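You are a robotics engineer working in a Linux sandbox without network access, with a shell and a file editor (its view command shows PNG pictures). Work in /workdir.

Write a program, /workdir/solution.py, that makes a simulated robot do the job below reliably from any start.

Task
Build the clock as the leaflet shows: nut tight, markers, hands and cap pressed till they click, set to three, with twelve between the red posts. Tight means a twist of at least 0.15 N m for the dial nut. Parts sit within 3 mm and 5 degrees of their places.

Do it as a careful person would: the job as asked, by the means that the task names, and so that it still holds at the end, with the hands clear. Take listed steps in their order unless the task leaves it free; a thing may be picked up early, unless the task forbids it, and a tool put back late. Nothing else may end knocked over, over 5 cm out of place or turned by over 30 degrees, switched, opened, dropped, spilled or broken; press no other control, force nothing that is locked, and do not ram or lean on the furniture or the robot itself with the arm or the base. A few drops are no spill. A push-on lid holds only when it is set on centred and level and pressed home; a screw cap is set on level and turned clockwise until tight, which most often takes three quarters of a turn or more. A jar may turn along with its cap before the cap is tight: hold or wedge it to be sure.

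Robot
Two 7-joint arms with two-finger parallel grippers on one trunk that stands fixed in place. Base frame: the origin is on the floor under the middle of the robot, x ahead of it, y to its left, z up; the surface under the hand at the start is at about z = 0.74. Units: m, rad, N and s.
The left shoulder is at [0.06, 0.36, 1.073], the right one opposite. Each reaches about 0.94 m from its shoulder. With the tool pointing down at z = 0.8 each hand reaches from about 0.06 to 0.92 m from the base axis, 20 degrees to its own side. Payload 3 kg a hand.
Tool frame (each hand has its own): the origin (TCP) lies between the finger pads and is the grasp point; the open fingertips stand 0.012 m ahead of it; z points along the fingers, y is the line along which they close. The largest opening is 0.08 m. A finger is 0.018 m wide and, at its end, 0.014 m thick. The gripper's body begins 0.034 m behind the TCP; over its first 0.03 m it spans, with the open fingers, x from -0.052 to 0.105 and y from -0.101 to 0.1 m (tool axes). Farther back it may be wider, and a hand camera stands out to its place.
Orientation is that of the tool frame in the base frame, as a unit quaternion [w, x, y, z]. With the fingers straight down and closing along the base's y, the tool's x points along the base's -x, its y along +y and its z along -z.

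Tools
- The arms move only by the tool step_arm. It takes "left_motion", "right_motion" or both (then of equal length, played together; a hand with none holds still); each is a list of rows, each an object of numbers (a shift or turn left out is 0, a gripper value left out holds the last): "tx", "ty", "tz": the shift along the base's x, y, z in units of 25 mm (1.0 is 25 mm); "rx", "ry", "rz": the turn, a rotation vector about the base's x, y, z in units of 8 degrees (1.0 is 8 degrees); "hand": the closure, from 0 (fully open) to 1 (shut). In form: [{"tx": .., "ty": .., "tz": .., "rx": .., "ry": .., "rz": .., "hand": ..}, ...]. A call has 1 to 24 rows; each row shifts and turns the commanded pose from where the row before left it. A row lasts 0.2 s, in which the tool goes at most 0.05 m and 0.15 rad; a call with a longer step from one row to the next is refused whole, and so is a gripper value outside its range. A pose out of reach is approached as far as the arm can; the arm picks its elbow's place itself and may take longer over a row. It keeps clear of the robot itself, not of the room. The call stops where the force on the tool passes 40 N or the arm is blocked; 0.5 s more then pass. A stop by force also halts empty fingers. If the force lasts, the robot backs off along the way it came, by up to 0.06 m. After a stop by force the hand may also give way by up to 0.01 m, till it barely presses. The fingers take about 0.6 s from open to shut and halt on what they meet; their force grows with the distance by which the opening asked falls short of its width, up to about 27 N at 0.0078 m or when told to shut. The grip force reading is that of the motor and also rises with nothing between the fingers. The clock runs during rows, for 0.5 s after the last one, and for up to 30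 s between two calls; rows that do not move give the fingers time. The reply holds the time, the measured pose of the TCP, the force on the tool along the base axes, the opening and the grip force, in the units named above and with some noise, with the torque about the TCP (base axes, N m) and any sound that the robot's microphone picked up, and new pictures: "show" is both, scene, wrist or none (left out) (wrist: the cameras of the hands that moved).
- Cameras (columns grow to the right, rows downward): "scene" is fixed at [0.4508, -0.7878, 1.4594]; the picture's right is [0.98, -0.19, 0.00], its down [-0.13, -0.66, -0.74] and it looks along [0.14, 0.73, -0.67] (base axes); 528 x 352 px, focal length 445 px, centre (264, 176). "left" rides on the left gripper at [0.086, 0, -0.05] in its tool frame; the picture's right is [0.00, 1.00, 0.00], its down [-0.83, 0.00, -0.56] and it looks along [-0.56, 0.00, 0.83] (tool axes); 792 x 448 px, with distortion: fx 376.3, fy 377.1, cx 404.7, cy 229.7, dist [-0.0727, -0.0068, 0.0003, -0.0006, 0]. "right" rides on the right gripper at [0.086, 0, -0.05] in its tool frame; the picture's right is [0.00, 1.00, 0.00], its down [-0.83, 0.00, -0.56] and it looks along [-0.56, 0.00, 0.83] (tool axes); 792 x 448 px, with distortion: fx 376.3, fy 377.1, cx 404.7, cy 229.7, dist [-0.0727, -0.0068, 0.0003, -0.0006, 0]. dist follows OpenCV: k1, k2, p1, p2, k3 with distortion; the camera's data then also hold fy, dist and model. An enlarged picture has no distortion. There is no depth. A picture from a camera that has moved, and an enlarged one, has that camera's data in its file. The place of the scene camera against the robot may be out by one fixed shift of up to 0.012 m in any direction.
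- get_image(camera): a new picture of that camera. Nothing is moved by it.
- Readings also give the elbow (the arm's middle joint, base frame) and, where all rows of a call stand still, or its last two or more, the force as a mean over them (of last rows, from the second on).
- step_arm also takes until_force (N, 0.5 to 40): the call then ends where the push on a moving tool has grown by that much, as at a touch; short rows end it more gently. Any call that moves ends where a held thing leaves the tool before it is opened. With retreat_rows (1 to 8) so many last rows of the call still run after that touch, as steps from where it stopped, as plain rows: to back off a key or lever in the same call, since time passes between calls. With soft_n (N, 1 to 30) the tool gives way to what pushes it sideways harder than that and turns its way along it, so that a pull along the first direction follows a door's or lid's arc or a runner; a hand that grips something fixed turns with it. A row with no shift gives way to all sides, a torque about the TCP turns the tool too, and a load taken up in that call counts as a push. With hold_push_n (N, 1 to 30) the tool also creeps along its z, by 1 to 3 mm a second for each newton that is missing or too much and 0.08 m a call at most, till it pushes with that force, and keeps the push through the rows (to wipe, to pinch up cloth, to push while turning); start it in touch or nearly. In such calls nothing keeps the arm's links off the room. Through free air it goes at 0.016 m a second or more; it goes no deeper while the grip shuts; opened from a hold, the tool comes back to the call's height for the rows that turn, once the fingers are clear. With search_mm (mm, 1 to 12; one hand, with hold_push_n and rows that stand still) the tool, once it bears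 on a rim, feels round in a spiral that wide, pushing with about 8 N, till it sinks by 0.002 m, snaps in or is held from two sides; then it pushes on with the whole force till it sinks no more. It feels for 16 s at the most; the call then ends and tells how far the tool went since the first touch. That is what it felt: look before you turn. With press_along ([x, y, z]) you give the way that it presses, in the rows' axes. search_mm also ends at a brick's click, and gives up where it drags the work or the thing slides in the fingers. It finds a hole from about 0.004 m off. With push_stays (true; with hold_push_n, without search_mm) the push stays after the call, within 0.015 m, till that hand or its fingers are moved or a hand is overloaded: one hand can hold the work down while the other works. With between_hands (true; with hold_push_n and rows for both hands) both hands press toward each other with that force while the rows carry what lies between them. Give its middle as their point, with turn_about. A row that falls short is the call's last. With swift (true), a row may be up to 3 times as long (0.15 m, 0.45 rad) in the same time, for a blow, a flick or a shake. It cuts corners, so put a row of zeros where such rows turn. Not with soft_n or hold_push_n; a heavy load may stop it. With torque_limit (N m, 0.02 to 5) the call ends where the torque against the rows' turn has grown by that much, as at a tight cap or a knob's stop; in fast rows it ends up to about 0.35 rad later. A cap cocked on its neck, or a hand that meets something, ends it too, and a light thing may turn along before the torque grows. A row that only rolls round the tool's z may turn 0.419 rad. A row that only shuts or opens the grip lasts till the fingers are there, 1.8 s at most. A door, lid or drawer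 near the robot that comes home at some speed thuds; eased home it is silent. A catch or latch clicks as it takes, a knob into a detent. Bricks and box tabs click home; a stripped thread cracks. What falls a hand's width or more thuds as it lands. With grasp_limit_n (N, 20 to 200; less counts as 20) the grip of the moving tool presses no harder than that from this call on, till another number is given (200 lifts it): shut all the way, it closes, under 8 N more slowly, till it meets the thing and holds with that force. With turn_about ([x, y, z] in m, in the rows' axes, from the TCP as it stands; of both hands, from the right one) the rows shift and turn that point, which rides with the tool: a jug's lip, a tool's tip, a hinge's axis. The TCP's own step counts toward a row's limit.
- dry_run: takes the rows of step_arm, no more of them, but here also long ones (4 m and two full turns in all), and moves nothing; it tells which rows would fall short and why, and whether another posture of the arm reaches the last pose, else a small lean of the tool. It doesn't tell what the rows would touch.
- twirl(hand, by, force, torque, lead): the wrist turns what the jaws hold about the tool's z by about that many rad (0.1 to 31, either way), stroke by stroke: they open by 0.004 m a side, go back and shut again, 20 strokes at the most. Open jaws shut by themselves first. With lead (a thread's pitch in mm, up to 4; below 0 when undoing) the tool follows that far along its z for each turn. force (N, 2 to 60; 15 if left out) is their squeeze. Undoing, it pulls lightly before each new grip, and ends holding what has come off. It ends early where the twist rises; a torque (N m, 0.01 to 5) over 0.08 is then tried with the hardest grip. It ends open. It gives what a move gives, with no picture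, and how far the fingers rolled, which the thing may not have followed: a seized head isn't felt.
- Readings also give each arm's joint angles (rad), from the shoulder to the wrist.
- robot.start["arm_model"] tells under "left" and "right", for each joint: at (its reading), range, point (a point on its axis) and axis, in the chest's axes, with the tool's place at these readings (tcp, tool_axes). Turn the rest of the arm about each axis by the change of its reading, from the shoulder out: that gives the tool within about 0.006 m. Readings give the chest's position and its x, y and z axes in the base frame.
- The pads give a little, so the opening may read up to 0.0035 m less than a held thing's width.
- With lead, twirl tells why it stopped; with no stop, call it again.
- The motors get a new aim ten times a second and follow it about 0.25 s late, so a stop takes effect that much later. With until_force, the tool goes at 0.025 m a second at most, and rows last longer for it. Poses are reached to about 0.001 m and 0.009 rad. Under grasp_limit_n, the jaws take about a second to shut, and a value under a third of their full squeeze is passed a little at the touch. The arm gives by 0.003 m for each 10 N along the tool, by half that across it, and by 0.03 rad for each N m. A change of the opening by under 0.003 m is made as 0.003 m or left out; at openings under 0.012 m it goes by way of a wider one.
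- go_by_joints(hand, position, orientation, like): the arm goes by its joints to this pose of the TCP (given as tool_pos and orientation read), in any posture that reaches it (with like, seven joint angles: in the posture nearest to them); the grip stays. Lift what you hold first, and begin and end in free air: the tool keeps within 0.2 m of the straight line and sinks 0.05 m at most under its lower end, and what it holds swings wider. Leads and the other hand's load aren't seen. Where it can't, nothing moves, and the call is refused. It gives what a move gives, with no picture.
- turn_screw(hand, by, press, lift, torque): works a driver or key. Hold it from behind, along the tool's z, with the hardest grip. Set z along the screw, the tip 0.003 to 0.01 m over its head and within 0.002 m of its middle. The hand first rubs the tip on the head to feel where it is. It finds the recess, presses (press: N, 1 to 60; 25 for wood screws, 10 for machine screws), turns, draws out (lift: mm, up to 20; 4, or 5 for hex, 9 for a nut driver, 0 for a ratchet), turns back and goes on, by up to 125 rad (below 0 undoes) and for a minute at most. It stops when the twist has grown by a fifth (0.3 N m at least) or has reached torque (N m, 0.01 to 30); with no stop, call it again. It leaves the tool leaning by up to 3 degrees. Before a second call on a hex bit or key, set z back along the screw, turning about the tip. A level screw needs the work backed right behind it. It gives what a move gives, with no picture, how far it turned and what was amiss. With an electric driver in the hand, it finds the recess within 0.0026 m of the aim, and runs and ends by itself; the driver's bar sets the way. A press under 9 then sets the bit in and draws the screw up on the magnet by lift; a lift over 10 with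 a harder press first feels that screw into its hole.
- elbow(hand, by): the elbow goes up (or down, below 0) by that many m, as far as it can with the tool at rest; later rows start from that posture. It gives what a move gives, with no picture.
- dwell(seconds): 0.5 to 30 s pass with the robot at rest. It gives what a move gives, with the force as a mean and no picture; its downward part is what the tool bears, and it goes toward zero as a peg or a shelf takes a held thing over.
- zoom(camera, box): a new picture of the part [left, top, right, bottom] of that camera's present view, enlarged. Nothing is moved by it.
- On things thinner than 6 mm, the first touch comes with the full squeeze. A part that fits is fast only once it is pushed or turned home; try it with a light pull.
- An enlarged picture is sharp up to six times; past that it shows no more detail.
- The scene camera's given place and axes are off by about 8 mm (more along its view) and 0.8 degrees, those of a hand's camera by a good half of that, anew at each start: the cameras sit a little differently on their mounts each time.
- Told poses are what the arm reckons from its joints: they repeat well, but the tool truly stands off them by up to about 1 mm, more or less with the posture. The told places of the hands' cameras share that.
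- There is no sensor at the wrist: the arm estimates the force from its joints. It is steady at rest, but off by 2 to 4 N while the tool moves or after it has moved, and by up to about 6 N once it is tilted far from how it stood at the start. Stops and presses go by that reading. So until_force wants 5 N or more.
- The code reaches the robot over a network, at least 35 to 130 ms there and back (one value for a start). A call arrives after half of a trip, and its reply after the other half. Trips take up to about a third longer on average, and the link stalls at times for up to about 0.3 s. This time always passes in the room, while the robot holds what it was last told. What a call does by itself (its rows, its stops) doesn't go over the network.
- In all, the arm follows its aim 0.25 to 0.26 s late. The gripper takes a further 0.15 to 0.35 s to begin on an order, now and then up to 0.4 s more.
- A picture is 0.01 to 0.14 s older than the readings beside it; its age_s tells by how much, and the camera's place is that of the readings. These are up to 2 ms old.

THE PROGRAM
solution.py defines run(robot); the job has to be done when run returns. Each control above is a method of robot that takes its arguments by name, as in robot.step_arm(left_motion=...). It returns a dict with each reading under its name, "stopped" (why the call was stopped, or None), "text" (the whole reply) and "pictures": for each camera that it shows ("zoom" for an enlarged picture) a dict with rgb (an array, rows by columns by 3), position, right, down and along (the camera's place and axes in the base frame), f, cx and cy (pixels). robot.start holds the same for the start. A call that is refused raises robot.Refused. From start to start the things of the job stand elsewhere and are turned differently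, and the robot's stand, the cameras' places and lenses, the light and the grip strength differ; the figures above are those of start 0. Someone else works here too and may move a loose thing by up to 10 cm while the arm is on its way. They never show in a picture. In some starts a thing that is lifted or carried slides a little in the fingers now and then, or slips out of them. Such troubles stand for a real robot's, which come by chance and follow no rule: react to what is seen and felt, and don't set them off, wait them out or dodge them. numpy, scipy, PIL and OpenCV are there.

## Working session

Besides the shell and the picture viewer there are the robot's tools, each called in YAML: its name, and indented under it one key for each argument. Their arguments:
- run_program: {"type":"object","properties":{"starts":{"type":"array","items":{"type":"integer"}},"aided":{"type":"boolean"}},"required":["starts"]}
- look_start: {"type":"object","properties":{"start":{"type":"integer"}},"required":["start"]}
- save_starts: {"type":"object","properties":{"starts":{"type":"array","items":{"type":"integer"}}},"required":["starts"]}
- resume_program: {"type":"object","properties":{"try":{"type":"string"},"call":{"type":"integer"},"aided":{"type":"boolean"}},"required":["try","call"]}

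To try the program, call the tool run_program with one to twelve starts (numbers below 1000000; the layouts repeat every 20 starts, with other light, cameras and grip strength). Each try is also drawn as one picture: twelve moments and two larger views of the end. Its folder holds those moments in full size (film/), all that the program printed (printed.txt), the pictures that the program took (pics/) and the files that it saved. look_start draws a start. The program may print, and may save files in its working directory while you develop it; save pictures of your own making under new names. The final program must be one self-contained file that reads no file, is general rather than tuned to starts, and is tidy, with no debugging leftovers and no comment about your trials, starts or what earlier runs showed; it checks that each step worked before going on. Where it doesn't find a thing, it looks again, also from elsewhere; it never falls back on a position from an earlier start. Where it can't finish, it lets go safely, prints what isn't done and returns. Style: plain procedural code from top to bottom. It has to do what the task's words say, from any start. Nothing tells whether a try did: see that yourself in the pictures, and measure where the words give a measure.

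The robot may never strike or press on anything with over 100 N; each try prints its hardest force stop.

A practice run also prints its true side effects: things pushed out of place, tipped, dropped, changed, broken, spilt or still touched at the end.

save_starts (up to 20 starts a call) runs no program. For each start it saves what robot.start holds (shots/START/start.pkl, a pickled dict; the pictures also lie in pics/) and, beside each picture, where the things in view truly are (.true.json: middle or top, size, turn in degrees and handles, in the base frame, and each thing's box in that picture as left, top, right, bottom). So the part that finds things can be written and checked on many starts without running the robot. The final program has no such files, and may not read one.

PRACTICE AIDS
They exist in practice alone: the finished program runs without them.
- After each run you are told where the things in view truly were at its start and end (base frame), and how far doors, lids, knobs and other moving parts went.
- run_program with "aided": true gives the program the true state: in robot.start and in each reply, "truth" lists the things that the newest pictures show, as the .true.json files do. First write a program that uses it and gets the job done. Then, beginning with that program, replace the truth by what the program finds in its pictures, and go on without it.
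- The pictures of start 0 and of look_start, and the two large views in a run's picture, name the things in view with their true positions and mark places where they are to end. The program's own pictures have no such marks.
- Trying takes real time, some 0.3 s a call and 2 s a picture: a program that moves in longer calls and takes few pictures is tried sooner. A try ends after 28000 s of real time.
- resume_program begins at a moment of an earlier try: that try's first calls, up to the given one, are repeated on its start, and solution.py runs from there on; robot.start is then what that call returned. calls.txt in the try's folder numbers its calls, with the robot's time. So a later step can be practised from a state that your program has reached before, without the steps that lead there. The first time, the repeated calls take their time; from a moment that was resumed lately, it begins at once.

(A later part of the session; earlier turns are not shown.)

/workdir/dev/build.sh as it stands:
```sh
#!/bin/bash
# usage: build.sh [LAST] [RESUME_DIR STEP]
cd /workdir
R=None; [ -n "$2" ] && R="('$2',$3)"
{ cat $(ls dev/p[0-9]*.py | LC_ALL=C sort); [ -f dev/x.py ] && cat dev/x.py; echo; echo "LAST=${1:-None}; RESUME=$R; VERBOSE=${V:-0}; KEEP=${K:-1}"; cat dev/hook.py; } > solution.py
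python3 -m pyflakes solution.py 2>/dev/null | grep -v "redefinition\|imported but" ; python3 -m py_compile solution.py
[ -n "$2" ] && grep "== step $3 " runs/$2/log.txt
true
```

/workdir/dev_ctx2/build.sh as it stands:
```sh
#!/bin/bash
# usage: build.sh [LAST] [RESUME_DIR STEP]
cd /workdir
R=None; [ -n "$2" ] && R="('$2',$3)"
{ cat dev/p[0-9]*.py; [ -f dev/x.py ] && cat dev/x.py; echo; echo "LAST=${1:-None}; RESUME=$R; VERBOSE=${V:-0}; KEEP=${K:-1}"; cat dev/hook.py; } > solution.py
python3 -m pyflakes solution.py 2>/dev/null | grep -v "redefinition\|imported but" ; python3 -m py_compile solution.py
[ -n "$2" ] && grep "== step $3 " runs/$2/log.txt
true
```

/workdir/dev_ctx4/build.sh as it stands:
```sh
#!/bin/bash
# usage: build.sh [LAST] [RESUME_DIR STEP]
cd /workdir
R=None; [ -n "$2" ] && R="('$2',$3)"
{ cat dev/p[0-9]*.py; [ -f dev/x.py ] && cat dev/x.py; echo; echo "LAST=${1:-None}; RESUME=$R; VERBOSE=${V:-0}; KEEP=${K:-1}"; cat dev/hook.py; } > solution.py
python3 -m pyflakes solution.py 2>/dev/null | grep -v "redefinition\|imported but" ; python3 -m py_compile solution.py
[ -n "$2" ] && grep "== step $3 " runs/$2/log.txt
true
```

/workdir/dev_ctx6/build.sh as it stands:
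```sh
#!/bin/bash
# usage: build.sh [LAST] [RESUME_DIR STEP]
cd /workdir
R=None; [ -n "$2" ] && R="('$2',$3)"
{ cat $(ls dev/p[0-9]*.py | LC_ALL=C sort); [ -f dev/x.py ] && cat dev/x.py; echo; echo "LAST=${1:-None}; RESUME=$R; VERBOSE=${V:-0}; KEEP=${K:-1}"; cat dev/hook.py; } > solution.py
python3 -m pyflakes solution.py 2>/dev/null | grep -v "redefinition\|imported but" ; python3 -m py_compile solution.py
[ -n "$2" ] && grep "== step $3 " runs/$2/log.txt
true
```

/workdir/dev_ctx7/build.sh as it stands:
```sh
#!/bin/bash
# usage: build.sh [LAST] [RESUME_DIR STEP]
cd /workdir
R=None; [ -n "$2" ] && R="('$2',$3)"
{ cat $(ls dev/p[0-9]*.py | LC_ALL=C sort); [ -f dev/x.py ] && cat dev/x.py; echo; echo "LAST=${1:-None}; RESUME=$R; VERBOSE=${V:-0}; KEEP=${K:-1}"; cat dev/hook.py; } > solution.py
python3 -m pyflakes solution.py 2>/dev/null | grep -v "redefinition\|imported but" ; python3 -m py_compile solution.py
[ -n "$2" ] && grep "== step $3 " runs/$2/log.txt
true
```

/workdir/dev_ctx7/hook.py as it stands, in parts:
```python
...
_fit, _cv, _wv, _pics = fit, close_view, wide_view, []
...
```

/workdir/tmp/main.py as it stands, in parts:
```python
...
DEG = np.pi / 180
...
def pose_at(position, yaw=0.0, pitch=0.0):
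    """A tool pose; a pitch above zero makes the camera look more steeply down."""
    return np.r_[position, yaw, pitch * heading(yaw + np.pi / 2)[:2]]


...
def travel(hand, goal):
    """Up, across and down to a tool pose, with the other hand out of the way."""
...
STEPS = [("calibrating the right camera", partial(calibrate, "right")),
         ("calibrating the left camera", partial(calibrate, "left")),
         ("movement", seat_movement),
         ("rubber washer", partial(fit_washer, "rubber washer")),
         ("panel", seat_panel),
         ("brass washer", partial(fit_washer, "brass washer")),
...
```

View /workdir/start0/pics/000_scene.png

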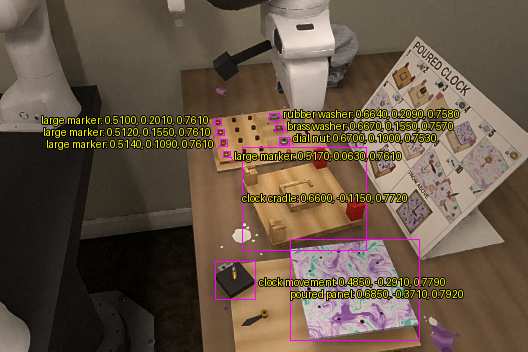

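```bash
cd /workdir && cat > dev/x.py <<'EOF'

def _leaf():
    hand = 'right'
    for k, (pos, pitch) in enumerate((((0.66, -0.1, 1.1), -18), ((0.68, -0.1, 0.98), -15))):
        travel(hand, pose_at(pos, 0, pitch * DEG))
        v = _wv(hand)
        cv2.imwrite(f'leaf{k}.png', np.clip(np.exp(v.shade) - 16, 0, 255).astype('u1')[::-1, ::-1, ::-1])
STEPS[1] = ('leaf', _leaf)
EOF
K=0 dev/build.sh 2 047_start80 1
```

```text
== step 1 calibrating the left camera call 27 real 25 elbow y 0.37
```

resume_program:
  try: "047_start80"
  call: 27

```text
start 80: the program ran to its end; ended at 46 s after 14 calls; force stops 0; side effects: none; picture: runs/048_start80/film.png
truly, at the start (base frame, m): clock cradle middle [0.66, -0.115, 0.772], turned -81.0 degrees; clock movement middle [0.485, -0.291, 0.779], turned 26.0 degrees; rubber washer middle [0.664, 0.209, 0.758], turned -87.0 degrees; poured panel middle [0.685, -0.371, 0.792], turned -92.0 degrees; brass washer middle [0.667, 0.155, 0.757], turned -87.0 degrees; dial nut middle [0.67, 0.1, 0.753], turned -87.0 degrees; large marker middle [0.51, 0.201, 0.761], turned -87.0 degrees; small marker middle [0.554, 0.203, 0.761], turned -87.0 degrees; small marker middle [0.556, 0.157, 0.761], turned -87.0 degrees; large marker middle [0.512, 0.155, 0.761], turned -87.0 degrees; small marker middle [0.558, 0.111, 0.761], turned -87.0 degrees; small marker middle [0.561, 0.065, 0.761], turned -87.0 degrees; large marker middle [0.514, 0.109, 0.761], turned -87.0 degrees; small marker middle [0.597, 0.205, 0.761], turned -87.0 degrees; small marker middle [0.6, 0.159, 0.761], turned -87.0 degrees; large marker middle [0.517, 0.063, 0.761], turned -87.0 degrees
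truly, at the end (base frame, m): clock cradle middle [0.66, -0.115, 0.772], turned -81.0 degrees; clock movement middle [0.485, -0.291, 0.779], turned 26.0 degrees; rubber washer middle [0.664, 0.209, 0.758], turned -87.0 degrees; poured panel middle [0.685, -0.371, 0.792], turned -92.0 degrees; brass washer middle [0.667, 0.155, 0.757], turned -87.0 degrees; dial nut middle [0.67, 0.1, 0.753], turned -87.0 degrees; large marker middle [0.51, 0.201, 0.761], turned -87.0 degrees; small marker middle [0.554, 0.203, 0.761], turned -87.0 degrees; small marker middle [0.556, 0.157, 0.761], turned -87.0 degrees; large marker middle [0.512, 0.155, 0.761], turned -87.0 degrees; small marker middle [0.558, 0.111, 0.761], turned -87.0 degrees; small marker middle [0.561, 0.065, 0.761], turned -87.0 degrees; large marker middle [0.514, 0.109, 0.761], turned -87.0 degrees; small marker middle [0.597, 0.205, 0.761], turned -87.0 degrees; small marker middle [0.6, 0.159, 0.761], turned -87.0 degrees; large marker middle [0.517, 0.063, 0.761], turned -87.0 degrees
```

View /workdir/runs/048_start80/leaf0.png

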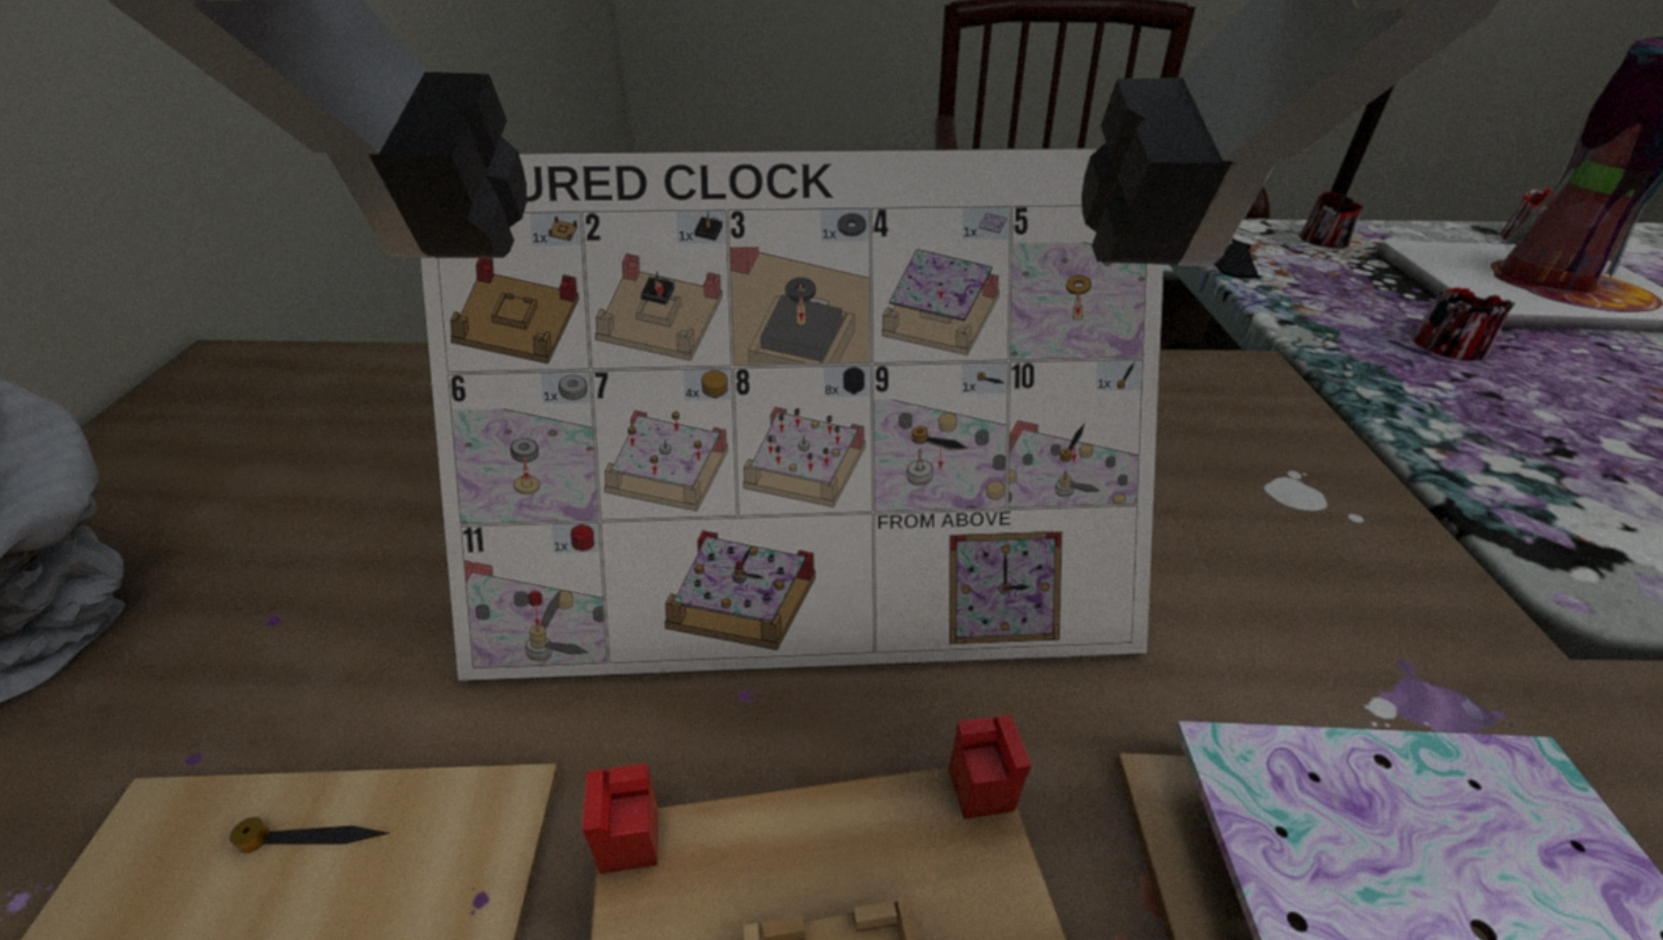

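```bash
cd /workdir && rm -f dev/x.py && ls dev && wc -l dev/p*.py && cat dev/build.sh && cat dev/p1_base.py
```

```text
ba.py
build.sh
collect.py
data.py
ed.py
geo.py
hook.py
l.sh
lib0.py
m.py
m2.py
mont.py
p1_base.py
p2_vision.py
p3_find.py
p4_handle.py
p5_movement.py
p6_parts.py
p6b_mount.py
p7_panel.py
p9_run.py
r.sh
s.sh
st.sh
t1.py
t10.py
t11.py
t12.py
t13.py
t14.py
t15.py
t16.py
t17.py
t18.py
t19.py
t2.py
t20.py
t21.py
t22.py
t23.py
t24.py
t25.py
t26.py
t27.py
t28.py
t29.py
t3.py
t30.py
t31.py
t32.py
t33.py
t34.py
t4.py
t5.py
t6.py
t7.py
t8.py
t9.py
th.py
util.py
x_probe.txt
x_scatter.txt
   401 dev/p1_base.py
   339 dev/p2_vision.py
   253 dev/p3_find.py
   179 dev/p4_handle.py
   138 dev/p5_movement.py
   352 dev/p6_parts.py
   319 dev/p6b_mount.py
   192 dev/p7_panel.py
    91 dev/p9_run.py
  2264 total
#!/bin/bash
# usage: build.sh [LAST] [RESUME_DIR STEP]
cd /workdir
R=None; [ -n "$2" ] && R="('$2',$3)"
{ cat $(ls dev/p[0-9]*.py | LC_ALL=C sort); [ -f dev/x.py ] && cat dev/x.py; echo; echo "LAST=${1:-None}; RESUME=$R; VERBOSE=${V:-0}; KEEP=${K:-1}"; cat dev/hook.py; } > solution.py
python3 -m pyflakes solution.py 2>/dev/null | grep -v "redefinition\|imported but" ; python3 -m py_compile solution.py
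[ -n "$2" ] && grep "== step $3 " runs/$2/log.txt
true
"""Builds the poured clock: movement, rubber washer, panel, brass washer, nut, markers, hands, cap."""
from functools import partial
from itertools import dropwhile, permutations
from types import SimpleNamespace

import cv2
import numpy as np
from scipy.ndimage import gaussian_filter1d, maximum_filter
from scipy.optimize import least_squares
from scipy.spatial.transform import Rotation

MM = 0.001
DEG = np.pi / 180
UP = np.array([0.0, 0.0, 1.0])
HANDS = ("left", "right")

# The robot. A tool pose is (x, y, z, yaw, lean about x, lean about y); yaw 0 has the camera toward the robot.
SIDE = {"left": 1, "right": -1}
TOOL_DOWN = np.diag([-1.0, 1.0, -1.0])
FULL_OPENING = 80 * MM
FINGERTIP = 12 * MM
HAND_POINTS = MM * np.array(  # in the tool's frame: its body, the box on its back, the camera and the wrist
    [(x, y, -34) for x in (-20, 0, 20) for y in np.linspace(-101, 101, 15)]
    + [(x, y, z) for x in (-52, -36) for y in (-30, 0, 30) for z in (-45, -65, -85)]
    + [(x, y, -46) for x in (72, 88, 105) for y in (-14, 14)]
    + [(x, y, z) for x in (-50, 50) for y in (-40, 0, 40) for z in (-105, -135, -165)])
TABLE_Z = 0.74

# The kit. Heights are above the table unless a name says otherwise.
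BOARD = 9 * MM
CASE_HALF, CASE_HEIGHT = 27.5 * MM, 16.5 * MM
SHAFT = ((4 * MM, 36.8 * MM), (2.35 * MM, 46 * MM), (1.35 * MM, 60 * MM))  # radius, top above the case's foot
HANGER = (46.5 * MM, 8.5 * MM, 2 * MM)  # reach from the shaft, half width, height above the case's foot
POCKET_FLOOR, POCKET_TOP, SEAT, GUIDE_TOP = 34.5 * MM, 39.6 * MM, 54 * MM, 63.5 * MM
POST = (74.2 * MM, 101 * MM)
PANEL_HALF, PANEL_THICKNESS, PANEL_ON_BLOCK = 90 * MM, 6 * MM, 55 * MM
HOLE_CIRCLE = 73 * MM
CLOCK_STEPS = MM * np.array([(103, 64), (82, 70), (67, 86), (14, 100)])  # half widths and heights that enclose the clock
NUT_PITCH, NUT_TWIST = 1 * MM, 0.24  # the twist in N m, with a margin over the 0.15 asked for
HOLE_RADIUS = {"large marker": 3.85 * MM, "small marker": 2.62 * MM, "shaft": 4.5 * MM}
SEATS = {"rubber washer": CASE_HEIGHT, "brass washer": 26.3 * MM, "dial nut": 28.3 * MM,  # above the case's foot
         "hour hand": 39.6 * MM, "minute hand": 48.2 * MM, "cap": 56.2 * MM}
HOURS = {"hour hand": 3, "minute hand": 12}
UNDER = {"hour hand": "dial nut", "minute hand": "hour hand", "cap": "minute hand"}


def round_part(radius, height, top, grip, tint, bore=0.0, bevel=0.0, dome=0.0, pin=(0, 0), blade=()):
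    """Sizes in millimetres. top is the height of its top where it is laid out, grip how far the fingertips reach below that."""
    return SimpleNamespace(radius=radius * MM, height=height * MM, top=top * MM, grip=grip * MM, tint=tint,
                           bore=bore * MM, bevel=bevel * MM, dome=dome * MM, pin_radius=pin[0] * MM,
                           pin=pin[1] * MM, blade=np.array(blade) * MM)


PARTS = {
    "rubber washer": round_part(13, 4, 20, 4.5, "dark", bore=4.4),
    "brass washer": round_part(11, 2, 18, 3.2, "gold", bore=4.4),
    "dial nut": round_part(11.4, 9, 18, 7.8, "grey", bore=4.3, bevel=0.75),
    "large marker": round_part(8, 9, 28, 7.8, "gold", bevel=0.8, pin=(3.7, 5)),
    "small marker": round_part(6, 9, 28, 7.8, "dark", bevel=0.8, pin=(2.45, 5)),
    "hour hand": round_part(7, 8, 17, 6.8, "gold", bore=2.6, blade=((12, 3.8), (32.2, 6.5), (45.3, 0.3))),
    "minute hand": round_part(7, 8, 17, 6.8, "gold", bore=1.6, blade=((12, 3), (46, 4.5), (64.8, 0.3))),
    "cap": round_part(6, 9, 18, 7.5, "red", dome=3),
}

W = SimpleNamespace()  # the robot and what is known so far


class Trouble(Exception):
    """A step did not go as planned."""


# ---------------------------------------------------------------- frames

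def frame(position=(0, 0, 0), rotation=np.eye(3)):
    result = np.eye(4)
    result[:3, :3], result[:3, 3] = rotation, position
    return result


def turn(vector):
    return Rotation.from_rotvec(vector).as_matrix()


def turn_vector(rotation):
    return Rotation.from_matrix(rotation).as_rotvec()


def upright(position, yaw=0.0):
    return frame(position, turn(yaw * UP))


def nudge(x):
    """The frame for three shifts and a rotation vector."""
    return frame(x[:3], turn(x[3:6]))


def place(pose, points):
    return np.asarray(points, float) @ pose[:3, :3].T + pose[:3, 3]


def inverse(pose):
    return np.linalg.inv(pose)


def heading(angle):
    return np.stack([np.cos(angle), np.sin(angle), np.zeros_like(angle)], -1)


def bearing(vector):
    return np.arctan2(vector[1], vector[0])


def lean_of(pose):
    return np.arccos(np.clip(pose[2, 2], -1, 1))


def tipped(pose, vector, pivot):
    """A pose turned by a rotation vector about one of its own points."""
    point = place(pose, pivot)
    return frame(point, turn(vector)) @ frame(-point) @ pose


def wrap(angle, period=2 * np.pi):
    return (angle + period / 2) % period - period / 2


def unit(vectors):
    return vectors / np.linalg.norm(vectors, axis=-1, keepdims=True)


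def apart(a, b):
    """Level distance between two points."""
    return float(np.hypot(a[0] - b[0], a[1] - b[1]))


def tool_frame(pose):
    return frame(pose[:3], turn([pose[4], pose[5], 0]) @ turn(pose[3] * UP) @ TOOL_DOWN)


def tool_pose(tool, near_yaw):
    """The inverse of tool_frame, with the yaw that lies nearest to near_yaw."""
    axis = np.cross(UP, -tool[:3, 2])
    lean = axis / np.sinc(np.arccos(np.clip(-tool[2, 2], -1, 1)) / np.pi)
    yaw = bearing((turn(-lean) @ tool[:3, :3] @ TOOL_DOWN)[:, 0])
    return np.r_[tool[:3, 3], near_yaw + wrap(yaw - near_yaw), lean[:2]]


def pose_at(position, yaw=0.0, pitch=0.0):
    """A tool pose; a pitch above zero makes the camera look more steeply down."""
    return np.r_[position, yaw, pitch * heading(yaw + np.pi / 2)[:2]]


def raised(pose, by):
    return pose + np.r_[0, 0, by, 0, 0, 0]


# ---------------------------------------------------------------- moving

def listen(reply):
    """Follows by ear whether the part in work has clicked home, or has popped out again."""
    for line in reply["text"].splitlines():
        for word in line.replace(",", " ").split() if line.startswith("heard") else ():
            W.clicked = {"snap": True, "click": True, "pop": False}.get(word, W.clicked)
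    return reply


def note(reply):
    """Keeps a reply, and notices in it when a held thing is gone."""
    before, W.reply, W.settled = W.reply, listen(reply), False
    if W.held is not None:
        hand, name = W.held.hand, W.held.name
        if opening(hand) < W.held.opening - W.held.give or "left the tool" in (reply["stopped"] or ""):
            W.held, W.lost = None, (before[hand + "_tool_pos"] + reading(hand, "tool_pos")) / 2
            raise Trouble(f"the {name} slipped out of the fingers")
    return reply


def reading(hand, name):
    return np.array(W.reply[f"{hand}_{name}"])


def tool_now(hand):
    w, x, y, z = reading(hand, "orientation")
    return frame(reading(hand, "tool_pos"), Rotation.from_quat([x, y, z, w]).as_matrix())


def pose_now(hand):
    return tool_pose(tool_now(hand), W.aim[hand][3])


def opening(hand):
    return float(reading(hand, "grip_width"))


def row(shift=np.zeros(3), spin=np.zeros(3)):
    values = np.r_[np.asarray(shift) / (25 * MM), np.asarray(spin) / (8 * DEG)]
    return dict(zip(("tx", "ty", "tz", "rx", "ry", "rz"), map(float, values)))


def play(paths, **options):
    """Runs the hands through lists of tool poses, one row each. Returns why it was stopped, or None."""
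    count = len(next(iter(paths.values())))
    for first in range(0, count, 24):
        motions = {}
        for hand, path in paths.items():
            tools = [tool_frame(pose) for pose in [W.aim[hand], *path[first:first + 24]]]
            motions[hand + "_motion"] = [row(b[:3, 3] - a[:3, 3], turn_vector(b[:3, :3] @ a[:3, :3].T))
                                         for a, b in zip(tools, tools[1:])]
        stopped = note(W.robot.step_arm(**motions, **options))["stopped"]
        for hand, path in paths.items():
            done = path[first:first + 24]
            W.aim[hand] = np.array(done[len(done) // 2 if stopped else -1])
            if stopped:
                W.aim[hand] = pose_now(hand)
        if stopped:
            return stopped
    return None


def lines(goals, speed):
    """Straight paths from the present aims to the goals, all with the same number of rows."""
    steps = 1
    for hand, goal in goals.items():
        change = goal - W.aim[hand]
        steps = max(steps, np.linalg.norm(change[:3]) / (0.2 * speed),
                    (abs(change[3]) + np.linalg.norm(change[4:])) / 0.14)
    return {hand: list(np.linspace(W.aim[hand], goal, int(np.ceil(steps)) + 1)[1:]) for hand, goal in goals.items()}


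def move_hands(goals, speed=0.2):
    """A move through free air. The arm lands up to half a millimetre off its aim, so the aim is averaged."""
    stopped = play(lines(goals, speed))
    if stopped:
        raise Trouble(f"a move was stopped: {stopped}")
    for hand, goal in goals.items():
        error = pose_now(hand) - goal
        if np.linalg.norm(error[:3]) > 6 * MM:
            W.aim[hand] = goal + error
            raise Trouble(f"the {hand} hand fell short of its goal")
        W.aim[hand] = goal + 0.3 * error


def move(hand, goal, speed=0.2):
    move_hands({hand: goal}, speed)


def lift(hand, by, speed=0.1):
    """Straight up from a touch or a press, after which the aim is no longer known."""
    play(lines({hand: raised(W.aim[hand], by)}, speed))
    W.aim[hand] = pose_now(hand)


def set_jaws(hand, width):
    """A stop by force halts the fingers, so the order is then given again."""
    closure = float(np.clip(1 - width / FULL_OPENING, 0, 1))
    for _ in range(3):
        if not note(W.robot.step_arm(**{hand + "_motion": [{"hand": closure}]}))["stopped"]:
            return
        W.aim[hand] = pose_now(hand)


def rest(seconds=0.5):
    note(W.robot.dwell(seconds=seconds))
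    W.settled = True


def shoulder(hand):
    return np.array([0.06, 0.36 * SIDE[hand], 1.073])


def azimuth(hand, pose):
    return bearing(pose[:3] - shoulder(hand))


def follow_wrist(hand):
    """Takes up the tool's pose after the arm has gone its own way."""
    W.aim[hand][3] = SIDE[hand] * reading(hand, "joint angles")[6] + azimuth(hand, W.aim[hand])
    W.aim[hand] = pose_now(hand)


def spare_reach(hand, pose):
    """How much farther the arm could stretch at this tool pose."""
    axis = tool_frame(pose)[:3, 2]
    offset = pose[:3] - 0.207 * axis - shoulder(hand)
    along = offset @ axis
    return 0.719 - np.hypot(along, np.linalg.norm(offset - along * axis) - 0.088)


def cramped(hand, pose):
    """By how much the wrist is too near the shoulder for the elbow to fold at this tool pose."""
    return max(0.0, 0.31 - apart(pose[:3] - 0.207 * tool_frame(pose)[:3, 2], shoulder(hand)))


def spare_roll(hand, pose):
    """How far the last wrist joint stays from its stops at this tool pose."""
    roll = SIDE[hand] * (pose[3] - azimuth(hand, pose))
    return min(119 * DEG - roll, roll + 209 * DEG)


# ---------------------------------------------------------------- cameras

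def told_camera(picture):
    axes = np.array([picture["right"], picture["down"], picture["along"]]).T
    return frame(picture["position"], Rotation.from_matrix(axes).as_matrix())


def project(view, points):
    seen = (np.asarray(points) - view.camera[:3, 3]) @ view.camera[:3, :3]
    return seen[..., :2] / np.maximum(seen[..., 2:], 1e-3) * view.f + view.centre


def on_level(view, pixels, z):
    """Where the rays through these pixels meet the height z."""
    slopes = (np.asarray(pixels) - view.centre) / view.f
    rays = np.concatenate([slopes, np.ones_like(slopes[..., :1])], -1) @ view.camera[:3, :3].T
    return view.camera[:3, 3] + rays * (z - view.camera[2, 3]) / rays[..., 2:]


def hide(view, corners):
    """Marks the part of a view that a convex body with these corners covers."""
    hull = cv2.convexHull(np.clip(project(view, corners), -2e4, 2e4).astype(np.int32))
    cv2.fillConvexPoly(view.clear, hull, 0)


def make_view(hand, picture, rgb, f, centre, clear):
    """A picture with its calibrated camera, the tool's frame at that moment and the fingers masked."""
    tool = frame(reading(hand, "tool_pos"), (told_camera(picture) @ inverse(W.told_mount[hand]))[:3, :3])
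    view = SimpleNamespace(hand=hand, shade=np.log(rgb.astype(np.float32) + 16), clear=clear, fields={},
                           f=f, centre=np.array(centre), tool=tool, camera=tool @ W.mount[hand])
    half, margin = opening(hand) / 2, W.mount_doubt[hand]
    for side in (-1, 1):
        for sections in (((0.012, 0, 0.014), (-0.006, 0, 0.014)), ((-0.006, 0.005, 0.014), (-0.03, 0.013, 0.03))):
            hide(view, place(tool, [(x * (0.0095 + margin), side * (half + y), z + margin) for x in (-1, 1)
                                    for z, inner, outer in sections for y in (inner - margin / 4, outer + margin)]))
    return view


def enlarge(hand, box):
    if not W.settled:
        rest()
    return listen(W.robot.zoom(camera=hand, box=[float(edge) for edge in box]))["pictures"]["zoom"]


def close_view(hand, points, margin):
    """An enlarged picture that holds these points with a margin around them."""
    lens = W.lens[hand]
    seen = place(inverse(tool_now(hand) @ W.mount[hand]), np.atleast_2d(points))
    slopes = seen[:, :2] / seen[:, 2:]
    square = (slopes ** 2).sum(1, keepdims=True).clip(0, 2)
    pixels = slopes * (1 + lens.k1 * square + lens.k2 * square ** 2) * lens.f + lens.centre
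    spread = margin * lens.f / seen[:, 2:] * np.sqrt(1 + square)
    low, high = (pixels - spread).min(0), (pixels + spread).max(0)
    size = lens.size * np.clip(((high - low) / lens.size).max(), 1 / 6, 1)
    corner = np.clip((low + high - size) / 2, 0, lens.size - size)
    picture = enlarge(hand, np.r_[corner, corner + size])
    rgb = picture["rgb"]
    centre = (picture["cx"] - 0.5, picture["cy"] - 0.5)
    return make_view(hand, picture, rgb, picture["f"], centre, np.ones(rgb.shape[:2], np.uint8))


def wide_view(hand):
    """The camera's whole field at twice its resolution, blended from four enlarged pictures."""
    lens = W.lens[hand]
    f, size, centre = 2 * lens.f, tuple(int(n) for n in 2.1 * lens.size), 2.1 * lens.centre
    total, weights = np.zeros((size[1], size[0], 3), np.float32), np.zeros(size[::-1], np.float32)
    for corner in np.array([(0, 0), (0.46, 0), (0, 0.46), (0.46, 0.46)]):
        picture = enlarge(hand, np.r_[corner * lens.size, (corner + 0.54) * lens.size])
        scale = f / picture["f"]
        warp = np.c_[scale * np.eye(2), centre - scale * np.array([picture["cx"] - 0.5, picture["cy"] - 0.5])]
        inside = np.pad(np.ones(np.array(picture["rgb"].shape[:2]) - 4, np.uint8), 2)
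        weight = cv2.warpAffine(cv2.distanceTransform(inside, cv2.DIST_L1, 3), warp, size)
        tile = cv2.warpAffine(picture["rgb"], warp, size).astype(np.float32)
        shared = (weight > 1) & (weights > 1)
        if shared.any():
            tile *= (total[shared] / weights[shared, None]).sum(0) / tile[shared].sum(0)
        total += tile * weight[..., None]
        weights += weight
    rgb = total / np.maximum(weights, 1e-6)[..., None]
    return make_view(hand, picture, rgb, f, centre, (weights > 1).astype(np.uint8))


def viewpoint(hand, target, distance, yaw=0.0, pitch=0.0):
    """The tool pose that has the target in the middle of the hand's picture."""
    pose = pose_at(np.zeros(3), yaw, pitch)
    pose[:3] = target - place(tool_frame(pose) @ W.mount[hand], [0, 0, distance])
    return pose


def begin(robot):
    W.robot, W.reply, W.settled, W.clicked, W.table, W.dragged = robot, robot.start, False, False, TABLE_Z, 0.0
    W.cradle = W.movement = W.panel = W.held = W.lost = W.taken = W.examined = None
    W.views, W.failed_grips, W.homes, W.filled, W.panel_seated = [], [], {}, set(), False
    W.aim, W.lens, W.told_mount, W.mount, W.mount_doubt = {}, {}, {}, {}, {}
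    for hand in HANDS:
        picture = robot.start["pictures"][hand]
        W.aim[hand] = tool_pose(tool_now(hand), 0.0)
        W.lens[hand] = SimpleNamespace(f=picture["f"], centre=np.array([picture["cx"], picture["cy"]]),
                                       k1=picture["dist"][0], k2=picture["dist"][1],
                                       size=np.array(picture["rgb"].shape[1::-1], float))
        W.told_mount[hand] = inverse(tool_now(hand)) @ told_camera(picture)
        W.mount[hand], W.mount_doubt[hand] = W.told_mount[hand], 8 * MM
```

```bash
cd /workdir && cat dev/p7_panel.py
```

```text
# ---------------------------------------------------------------- the panel
# It is too wide for one pair of jaws and too low to be pinched by its faces, so it is carried between the
# shut left fingers and the two open right fingers, which lean so that their tips reach under its edges.

def square(pose):
    """The same square thing with its x axis toward the side that faces most nearly forward."""
    yaw = bearing(pose[:, 0])
    return pose @ upright((0, 0, 0), wrap(yaw, np.pi / 2) - yaw)


def measure_panel(hand, rough):
    travel(hand, viewpoint(hand, rough[:3, 3], 0.24, 0.0, 15 * DEG))
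    view = close_view(hand, place(rough, hole_places()), 35 * MM)
    pose = search([view], panel_outline, turned(rough, np.arange(-8, 9) * DEG), 16 * MM, MM)[0]
    pose = fit([view], panel_outline, pose, doubts(4 * MM, 8 * MM, 3 * DEG, 4 * DEG), 4 * MM)[0]
    pose, seen = fit([view], panel_outline, pose, doubts(2 * MM, MM, 2 * DEG, 0.5 * DEG))
    print("   panel", pose[:3, 3] * 1000, turn_vector(pose[:3, :3]) / DEG, round(seen, 2))
    return pose if seen > 0.6 else None


def locate_panel():
    for view in look_around("right"):
        rough = find_panel(view, W.table + PANEL_ON_BLOCK)
        panel = None if rough is None else measure_panel("right", rough)
        if panel is not None:
            return square(panel)
    raise Trouble("the panel was not found")


def panel_grips(panel):
    """For each hand, the tool pose at which its fingers just touch the panel's lower edge."""
    grips = {}
    for hand, x in (("left", -38 * MM), ("right", -12 * MM)):
        edge = place(panel, [x, SIDE[hand] * PANEL_HALF, -PANEL_THICKNESS])
        if hand == "left":
            pose = pose_at(edge, azimuth(hand, edge) - 170 * DEG, 22 * DEG)
            touch = [8.5 * MM, 12 * MM, 9 * MM]
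        else:
            pose = pose_at(edge, bearing(panel[:, 0]) + 90 * DEG, -10 * DEG)
            touch = [-9 * MM, 0, 7 * MM]
        pose[:3] -= tool_frame(pose)[:3, :3] @ touch
        grips[hand] = pose
    return grips


def shifted(pose, shift):
    return pose + np.r_[shift, 0, 0, 0]


def drag_panel(panel, shift):
    """Slides the panel on what bears it with the two right fingertips. Returns its new pose."""
    hand = "right"
    start = pose_at(panel[:3, 3] + FINGERTIP * UP)
    set_jaws(hand, 24 * MM)
    travel(hand, raised(start, 8 * MM))
    touch_down(hand, start[2] - 6 * MM, 8)
    push(hand, 10, 1.0)
    play(lines({hand: shifted(W.aim[hand], shift)}, 0.02), hold_push_n=10)
    lift(hand, 40 * MM)
    moved = measure_panel(hand, frame(shift) @ panel)
    return locate_panel() if moved is None else square(moved)


def panel_in_hands(guess):
    """The pose of the panel between the hands, as the left camera sees it."""
    view = close_view("left", place(guess, hole_places()), 20 * MM)
    pose = search([view], panel_outline, turned(guess, np.arange(-4, 5) * DEG), 8 * MM, 0.5 * MM)[0]
    pose, seen = fit([view], panel_outline, pose, doubts(2 * MM, 3 * MM, 2 * DEG, 1.5 * DEG), 1.5 * MM)
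    print("   carried", pose[:3, 3] * 1000, (pose - guess)[:3, 3] * 1000, turn_vector(pose[:3, :3]) / DEG, round(seen, 2))
    if seen < 0.4:
        raise Trouble("the panel is not between the hands")
    return pose


def carry(panel, goal, speed):
    """Moves both hands as one, so that the panel goes from one pose to another. Returns where it then is."""
    change = np.r_[goal[:3, 3] - panel[:3, 3], turn_vector(goal[:3, :3] @ panel[:3, :3].T)]
    steps = int(np.ceil(max(1, (np.linalg.norm(change[:3]) + 0.15 * np.linalg.norm(change[3:])) / (0.2 * speed))))
    moves = [frame(panel[:3, 3] + share * change[:3], turn(share * change[3:]) @ panel[:3, :3]) @ inverse(panel)
             for share in np.arange(1, steps + 1) / steps]
    stopped = play({hand: [tool_pose(step @ tool_frame(W.aim[hand]), W.aim[hand][3]) for step in moves] for hand in HANDS})
    if stopped:
        raise Trouble(f"carrying the panel was stopped: {stopped}")
    return panel_in_hands(goal)


def across():
    """The level direction from the left hand to the right one."""
    return unit(np.r_[(W.aim["right"] - W.aim["left"])[:2], 0])


def close_hands(by, speed):
    play(lines({hand: shifted(W.aim[hand], SIDE[hand] * by * across()) for hand in HANDS}, speed))


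def clasp_panel(panel):
    """Brings a hand to either side of the panel and presses them together."""
    grips, gap = panel_grips(panel), 7 * MM
    print("   spare", [(round(spare_reach(h, grips[h]), 3), round(spare_roll(h, grips[h]) / DEG)) for h in HANDS])
    inward = unit(np.r_[(grips["right"] - grips["left"])[:2], 0])
    wide = {hand: shifted(grips[hand], -SIDE[hand] * gap * inward) for hand in HANDS}
    set_jaws("left", 0)
    set_jaws("right", FULL_OPENING)
    travel("right", raised(wide["right"], 0.1))
    cross("left", shifted(wide["left"], [-0.08, 0.12, 0.1]))
    move("left", raised(wide["left"], 0.1))
    move_hands({hand: raised(wide[hand], 20 * MM) for hand in HANDS}, 0.1)
    if apart(panel_in_hands(panel)[:3, 3], panel[:3, 3]) > 5 * MM or any(touch_down(hand, wide[hand][2], 8, 2 * MM) for hand in HANDS):
        raise Trouble("the hands do not come down beside the panel")
    rest()
    free = {hand: reading(hand, "contact_force") for hand in HANDS}
    close_hands(gap, 0.02)
    for _ in range(16):
        rest()
        squeeze = [-SIDE[hand] * (reading(hand, "contact_force") - free[hand]) @ inward for hand in HANDS]
        if np.mean(squeeze) > 15:
            print("   squeeze", np.array(squeeze), _)
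            return
        close_hands(0.8 * MM, 0.02)
    raise Trouble("the hands do not close on the panel")


def cradle_stayed(panel):
    """Whether the left camera, past the carried panel, sees the cradle where it was."""
    view = close_view("left", place(W.cradle, [(x, y, SEAT) for x in (-0.1, 0.1) for y in (-0.1, 0.1)]), 10 * MM)
    hide(view, place(panel, [(x, y, z) for x in (-0.093, 0.093) for y in (-0.093, 0.093) for z in (0, -PANEL_THICKNESS)]))
    cradle, cradle_score = search([view], cradle_outline, [W.cradle], 8 * MM, MM)
    movement, movement_score = search([view], movement_outline, [W.movement], 8 * MM, MM)
    print("   stayed", (cradle - W.cradle)[:3, 3] * 1000, round(cradle_score, 2), (movement - W.movement)[:3, 3] * 1000, round(movement_score, 2))
    return any(score > 0.25 and apart(pose[:3, 3], former[:3, 3]) < 3.5 * MM
               for score, pose, former in ((cradle_score, cradle, W.cradle), (movement_score, movement, W.movement)))


def carry_panel(panel):
    """Lifts the clasped panel over the shaft and lowers it down the bush, trying a little to each side if it bears on it.
    If the cradle has been moved meanwhile, the panel goes back onto its block."""
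    def over(height, aside=np.zeros(3)):
        return upright(shaft_point(height + PANEL_THICKNESS) + aside, bearing(square(W.cradle)[:, 0]))

    home, high, bush = panel_in_hands(panel), over(SHAFT[-1][1] + 15 * MM), SHAFT[0][1]
    lifted = frame((high[2, 3] - home[2, 3]) * UP) @ home
    panel = carry(home, lifted, 0.03)
    panel = carry(panel, frame(0.17 * unit((lifted - high)[:3, 3])) @ high, 0.06)
    if not cradle_stayed(panel):
        carry(carry(panel, lifted, 0.06), frame(-2 * MM * UP) @ home, 0.02)
        raise Trouble("the cradle is not where it was")
    panel = carry(panel, high, 0.06)
    panel = carry(panel, over(SHAFT[-1][1] + 3 * MM), 0.015)
    for aside in [np.zeros(3), *(0.8 * MM * heading(np.arange(6) * np.pi / 3))]:
        panel = carry(panel, over(bush + 2 * MM, aside), 0.015)
        panel = carry(panel, over(bush - 3 * MM, aside), 0.015)
        if panel[2, 3] < over(bush - 1.5 * MM)[2, 3]:
            panel = carry(panel, over(27 * MM), 0.015)
            carry(panel, over(22 * MM), 0.015)
            return


def seat_panel():
    views = []
    for yaw in (-45, 45):
        travel("left", viewpoint("left", shaft_point(40 * MM), 0.17, yaw * DEG, 0.0))
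        views.append(close_view("left", shaft_point(40 * MM), 30 * MM))
    measure_shaft(views, partial(shaft_outline, above=27 * MM))
    panel = locate_panel()
    if apart(panel[:3, 3], W.movement[:3, 3]) > 12 * MM:
        for _ in range(2):
            short = 22 * MM - spare_reach("left", panel_grips(panel)["left"])
            shift = min(0.75 * short, 42 * MM - W.dragged)
            if shift > 4 * MM:
                moved = drag_panel(panel, shift * panel[:3, :3] @ np.array([-1, 1, 0]))
                W.dragged, panel = W.dragged + np.abs(moved - panel)[:2, 3].max(), moved
        try:
            W.two = True
            clasp_panel(panel)
            carry_panel(panel)
        finally:
            close_hands(-10 * MM, 0.01)
            W.aim = {hand: pose_now(hand) for hand in HANDS}
            move_hands({hand: raised(W.aim[hand], max(0.0, W.table + 0.17 - W.aim[hand][2])) for hand in HANDS}, 0.1)
            W.two = False
        W.views.clear()
        panel = measure_panel("right", W.panel)
    for _ in range(4):
        if panel is None:
            break
        if abs(panel[2, 3] - W.panel[2, 3]) < 1.5 * MM and lean_of(panel) < 1.2 * DEG and apart(panel[:3, 3], W.cradle[:3, 3]) < 3 * MM:
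            W.panel_seated = True
            return
        panel = drag_panel(panel, np.r_[(W.cradle - panel)[:2, 3], 0])
    raise Trouble("the panel does not lie in the cradle")
```

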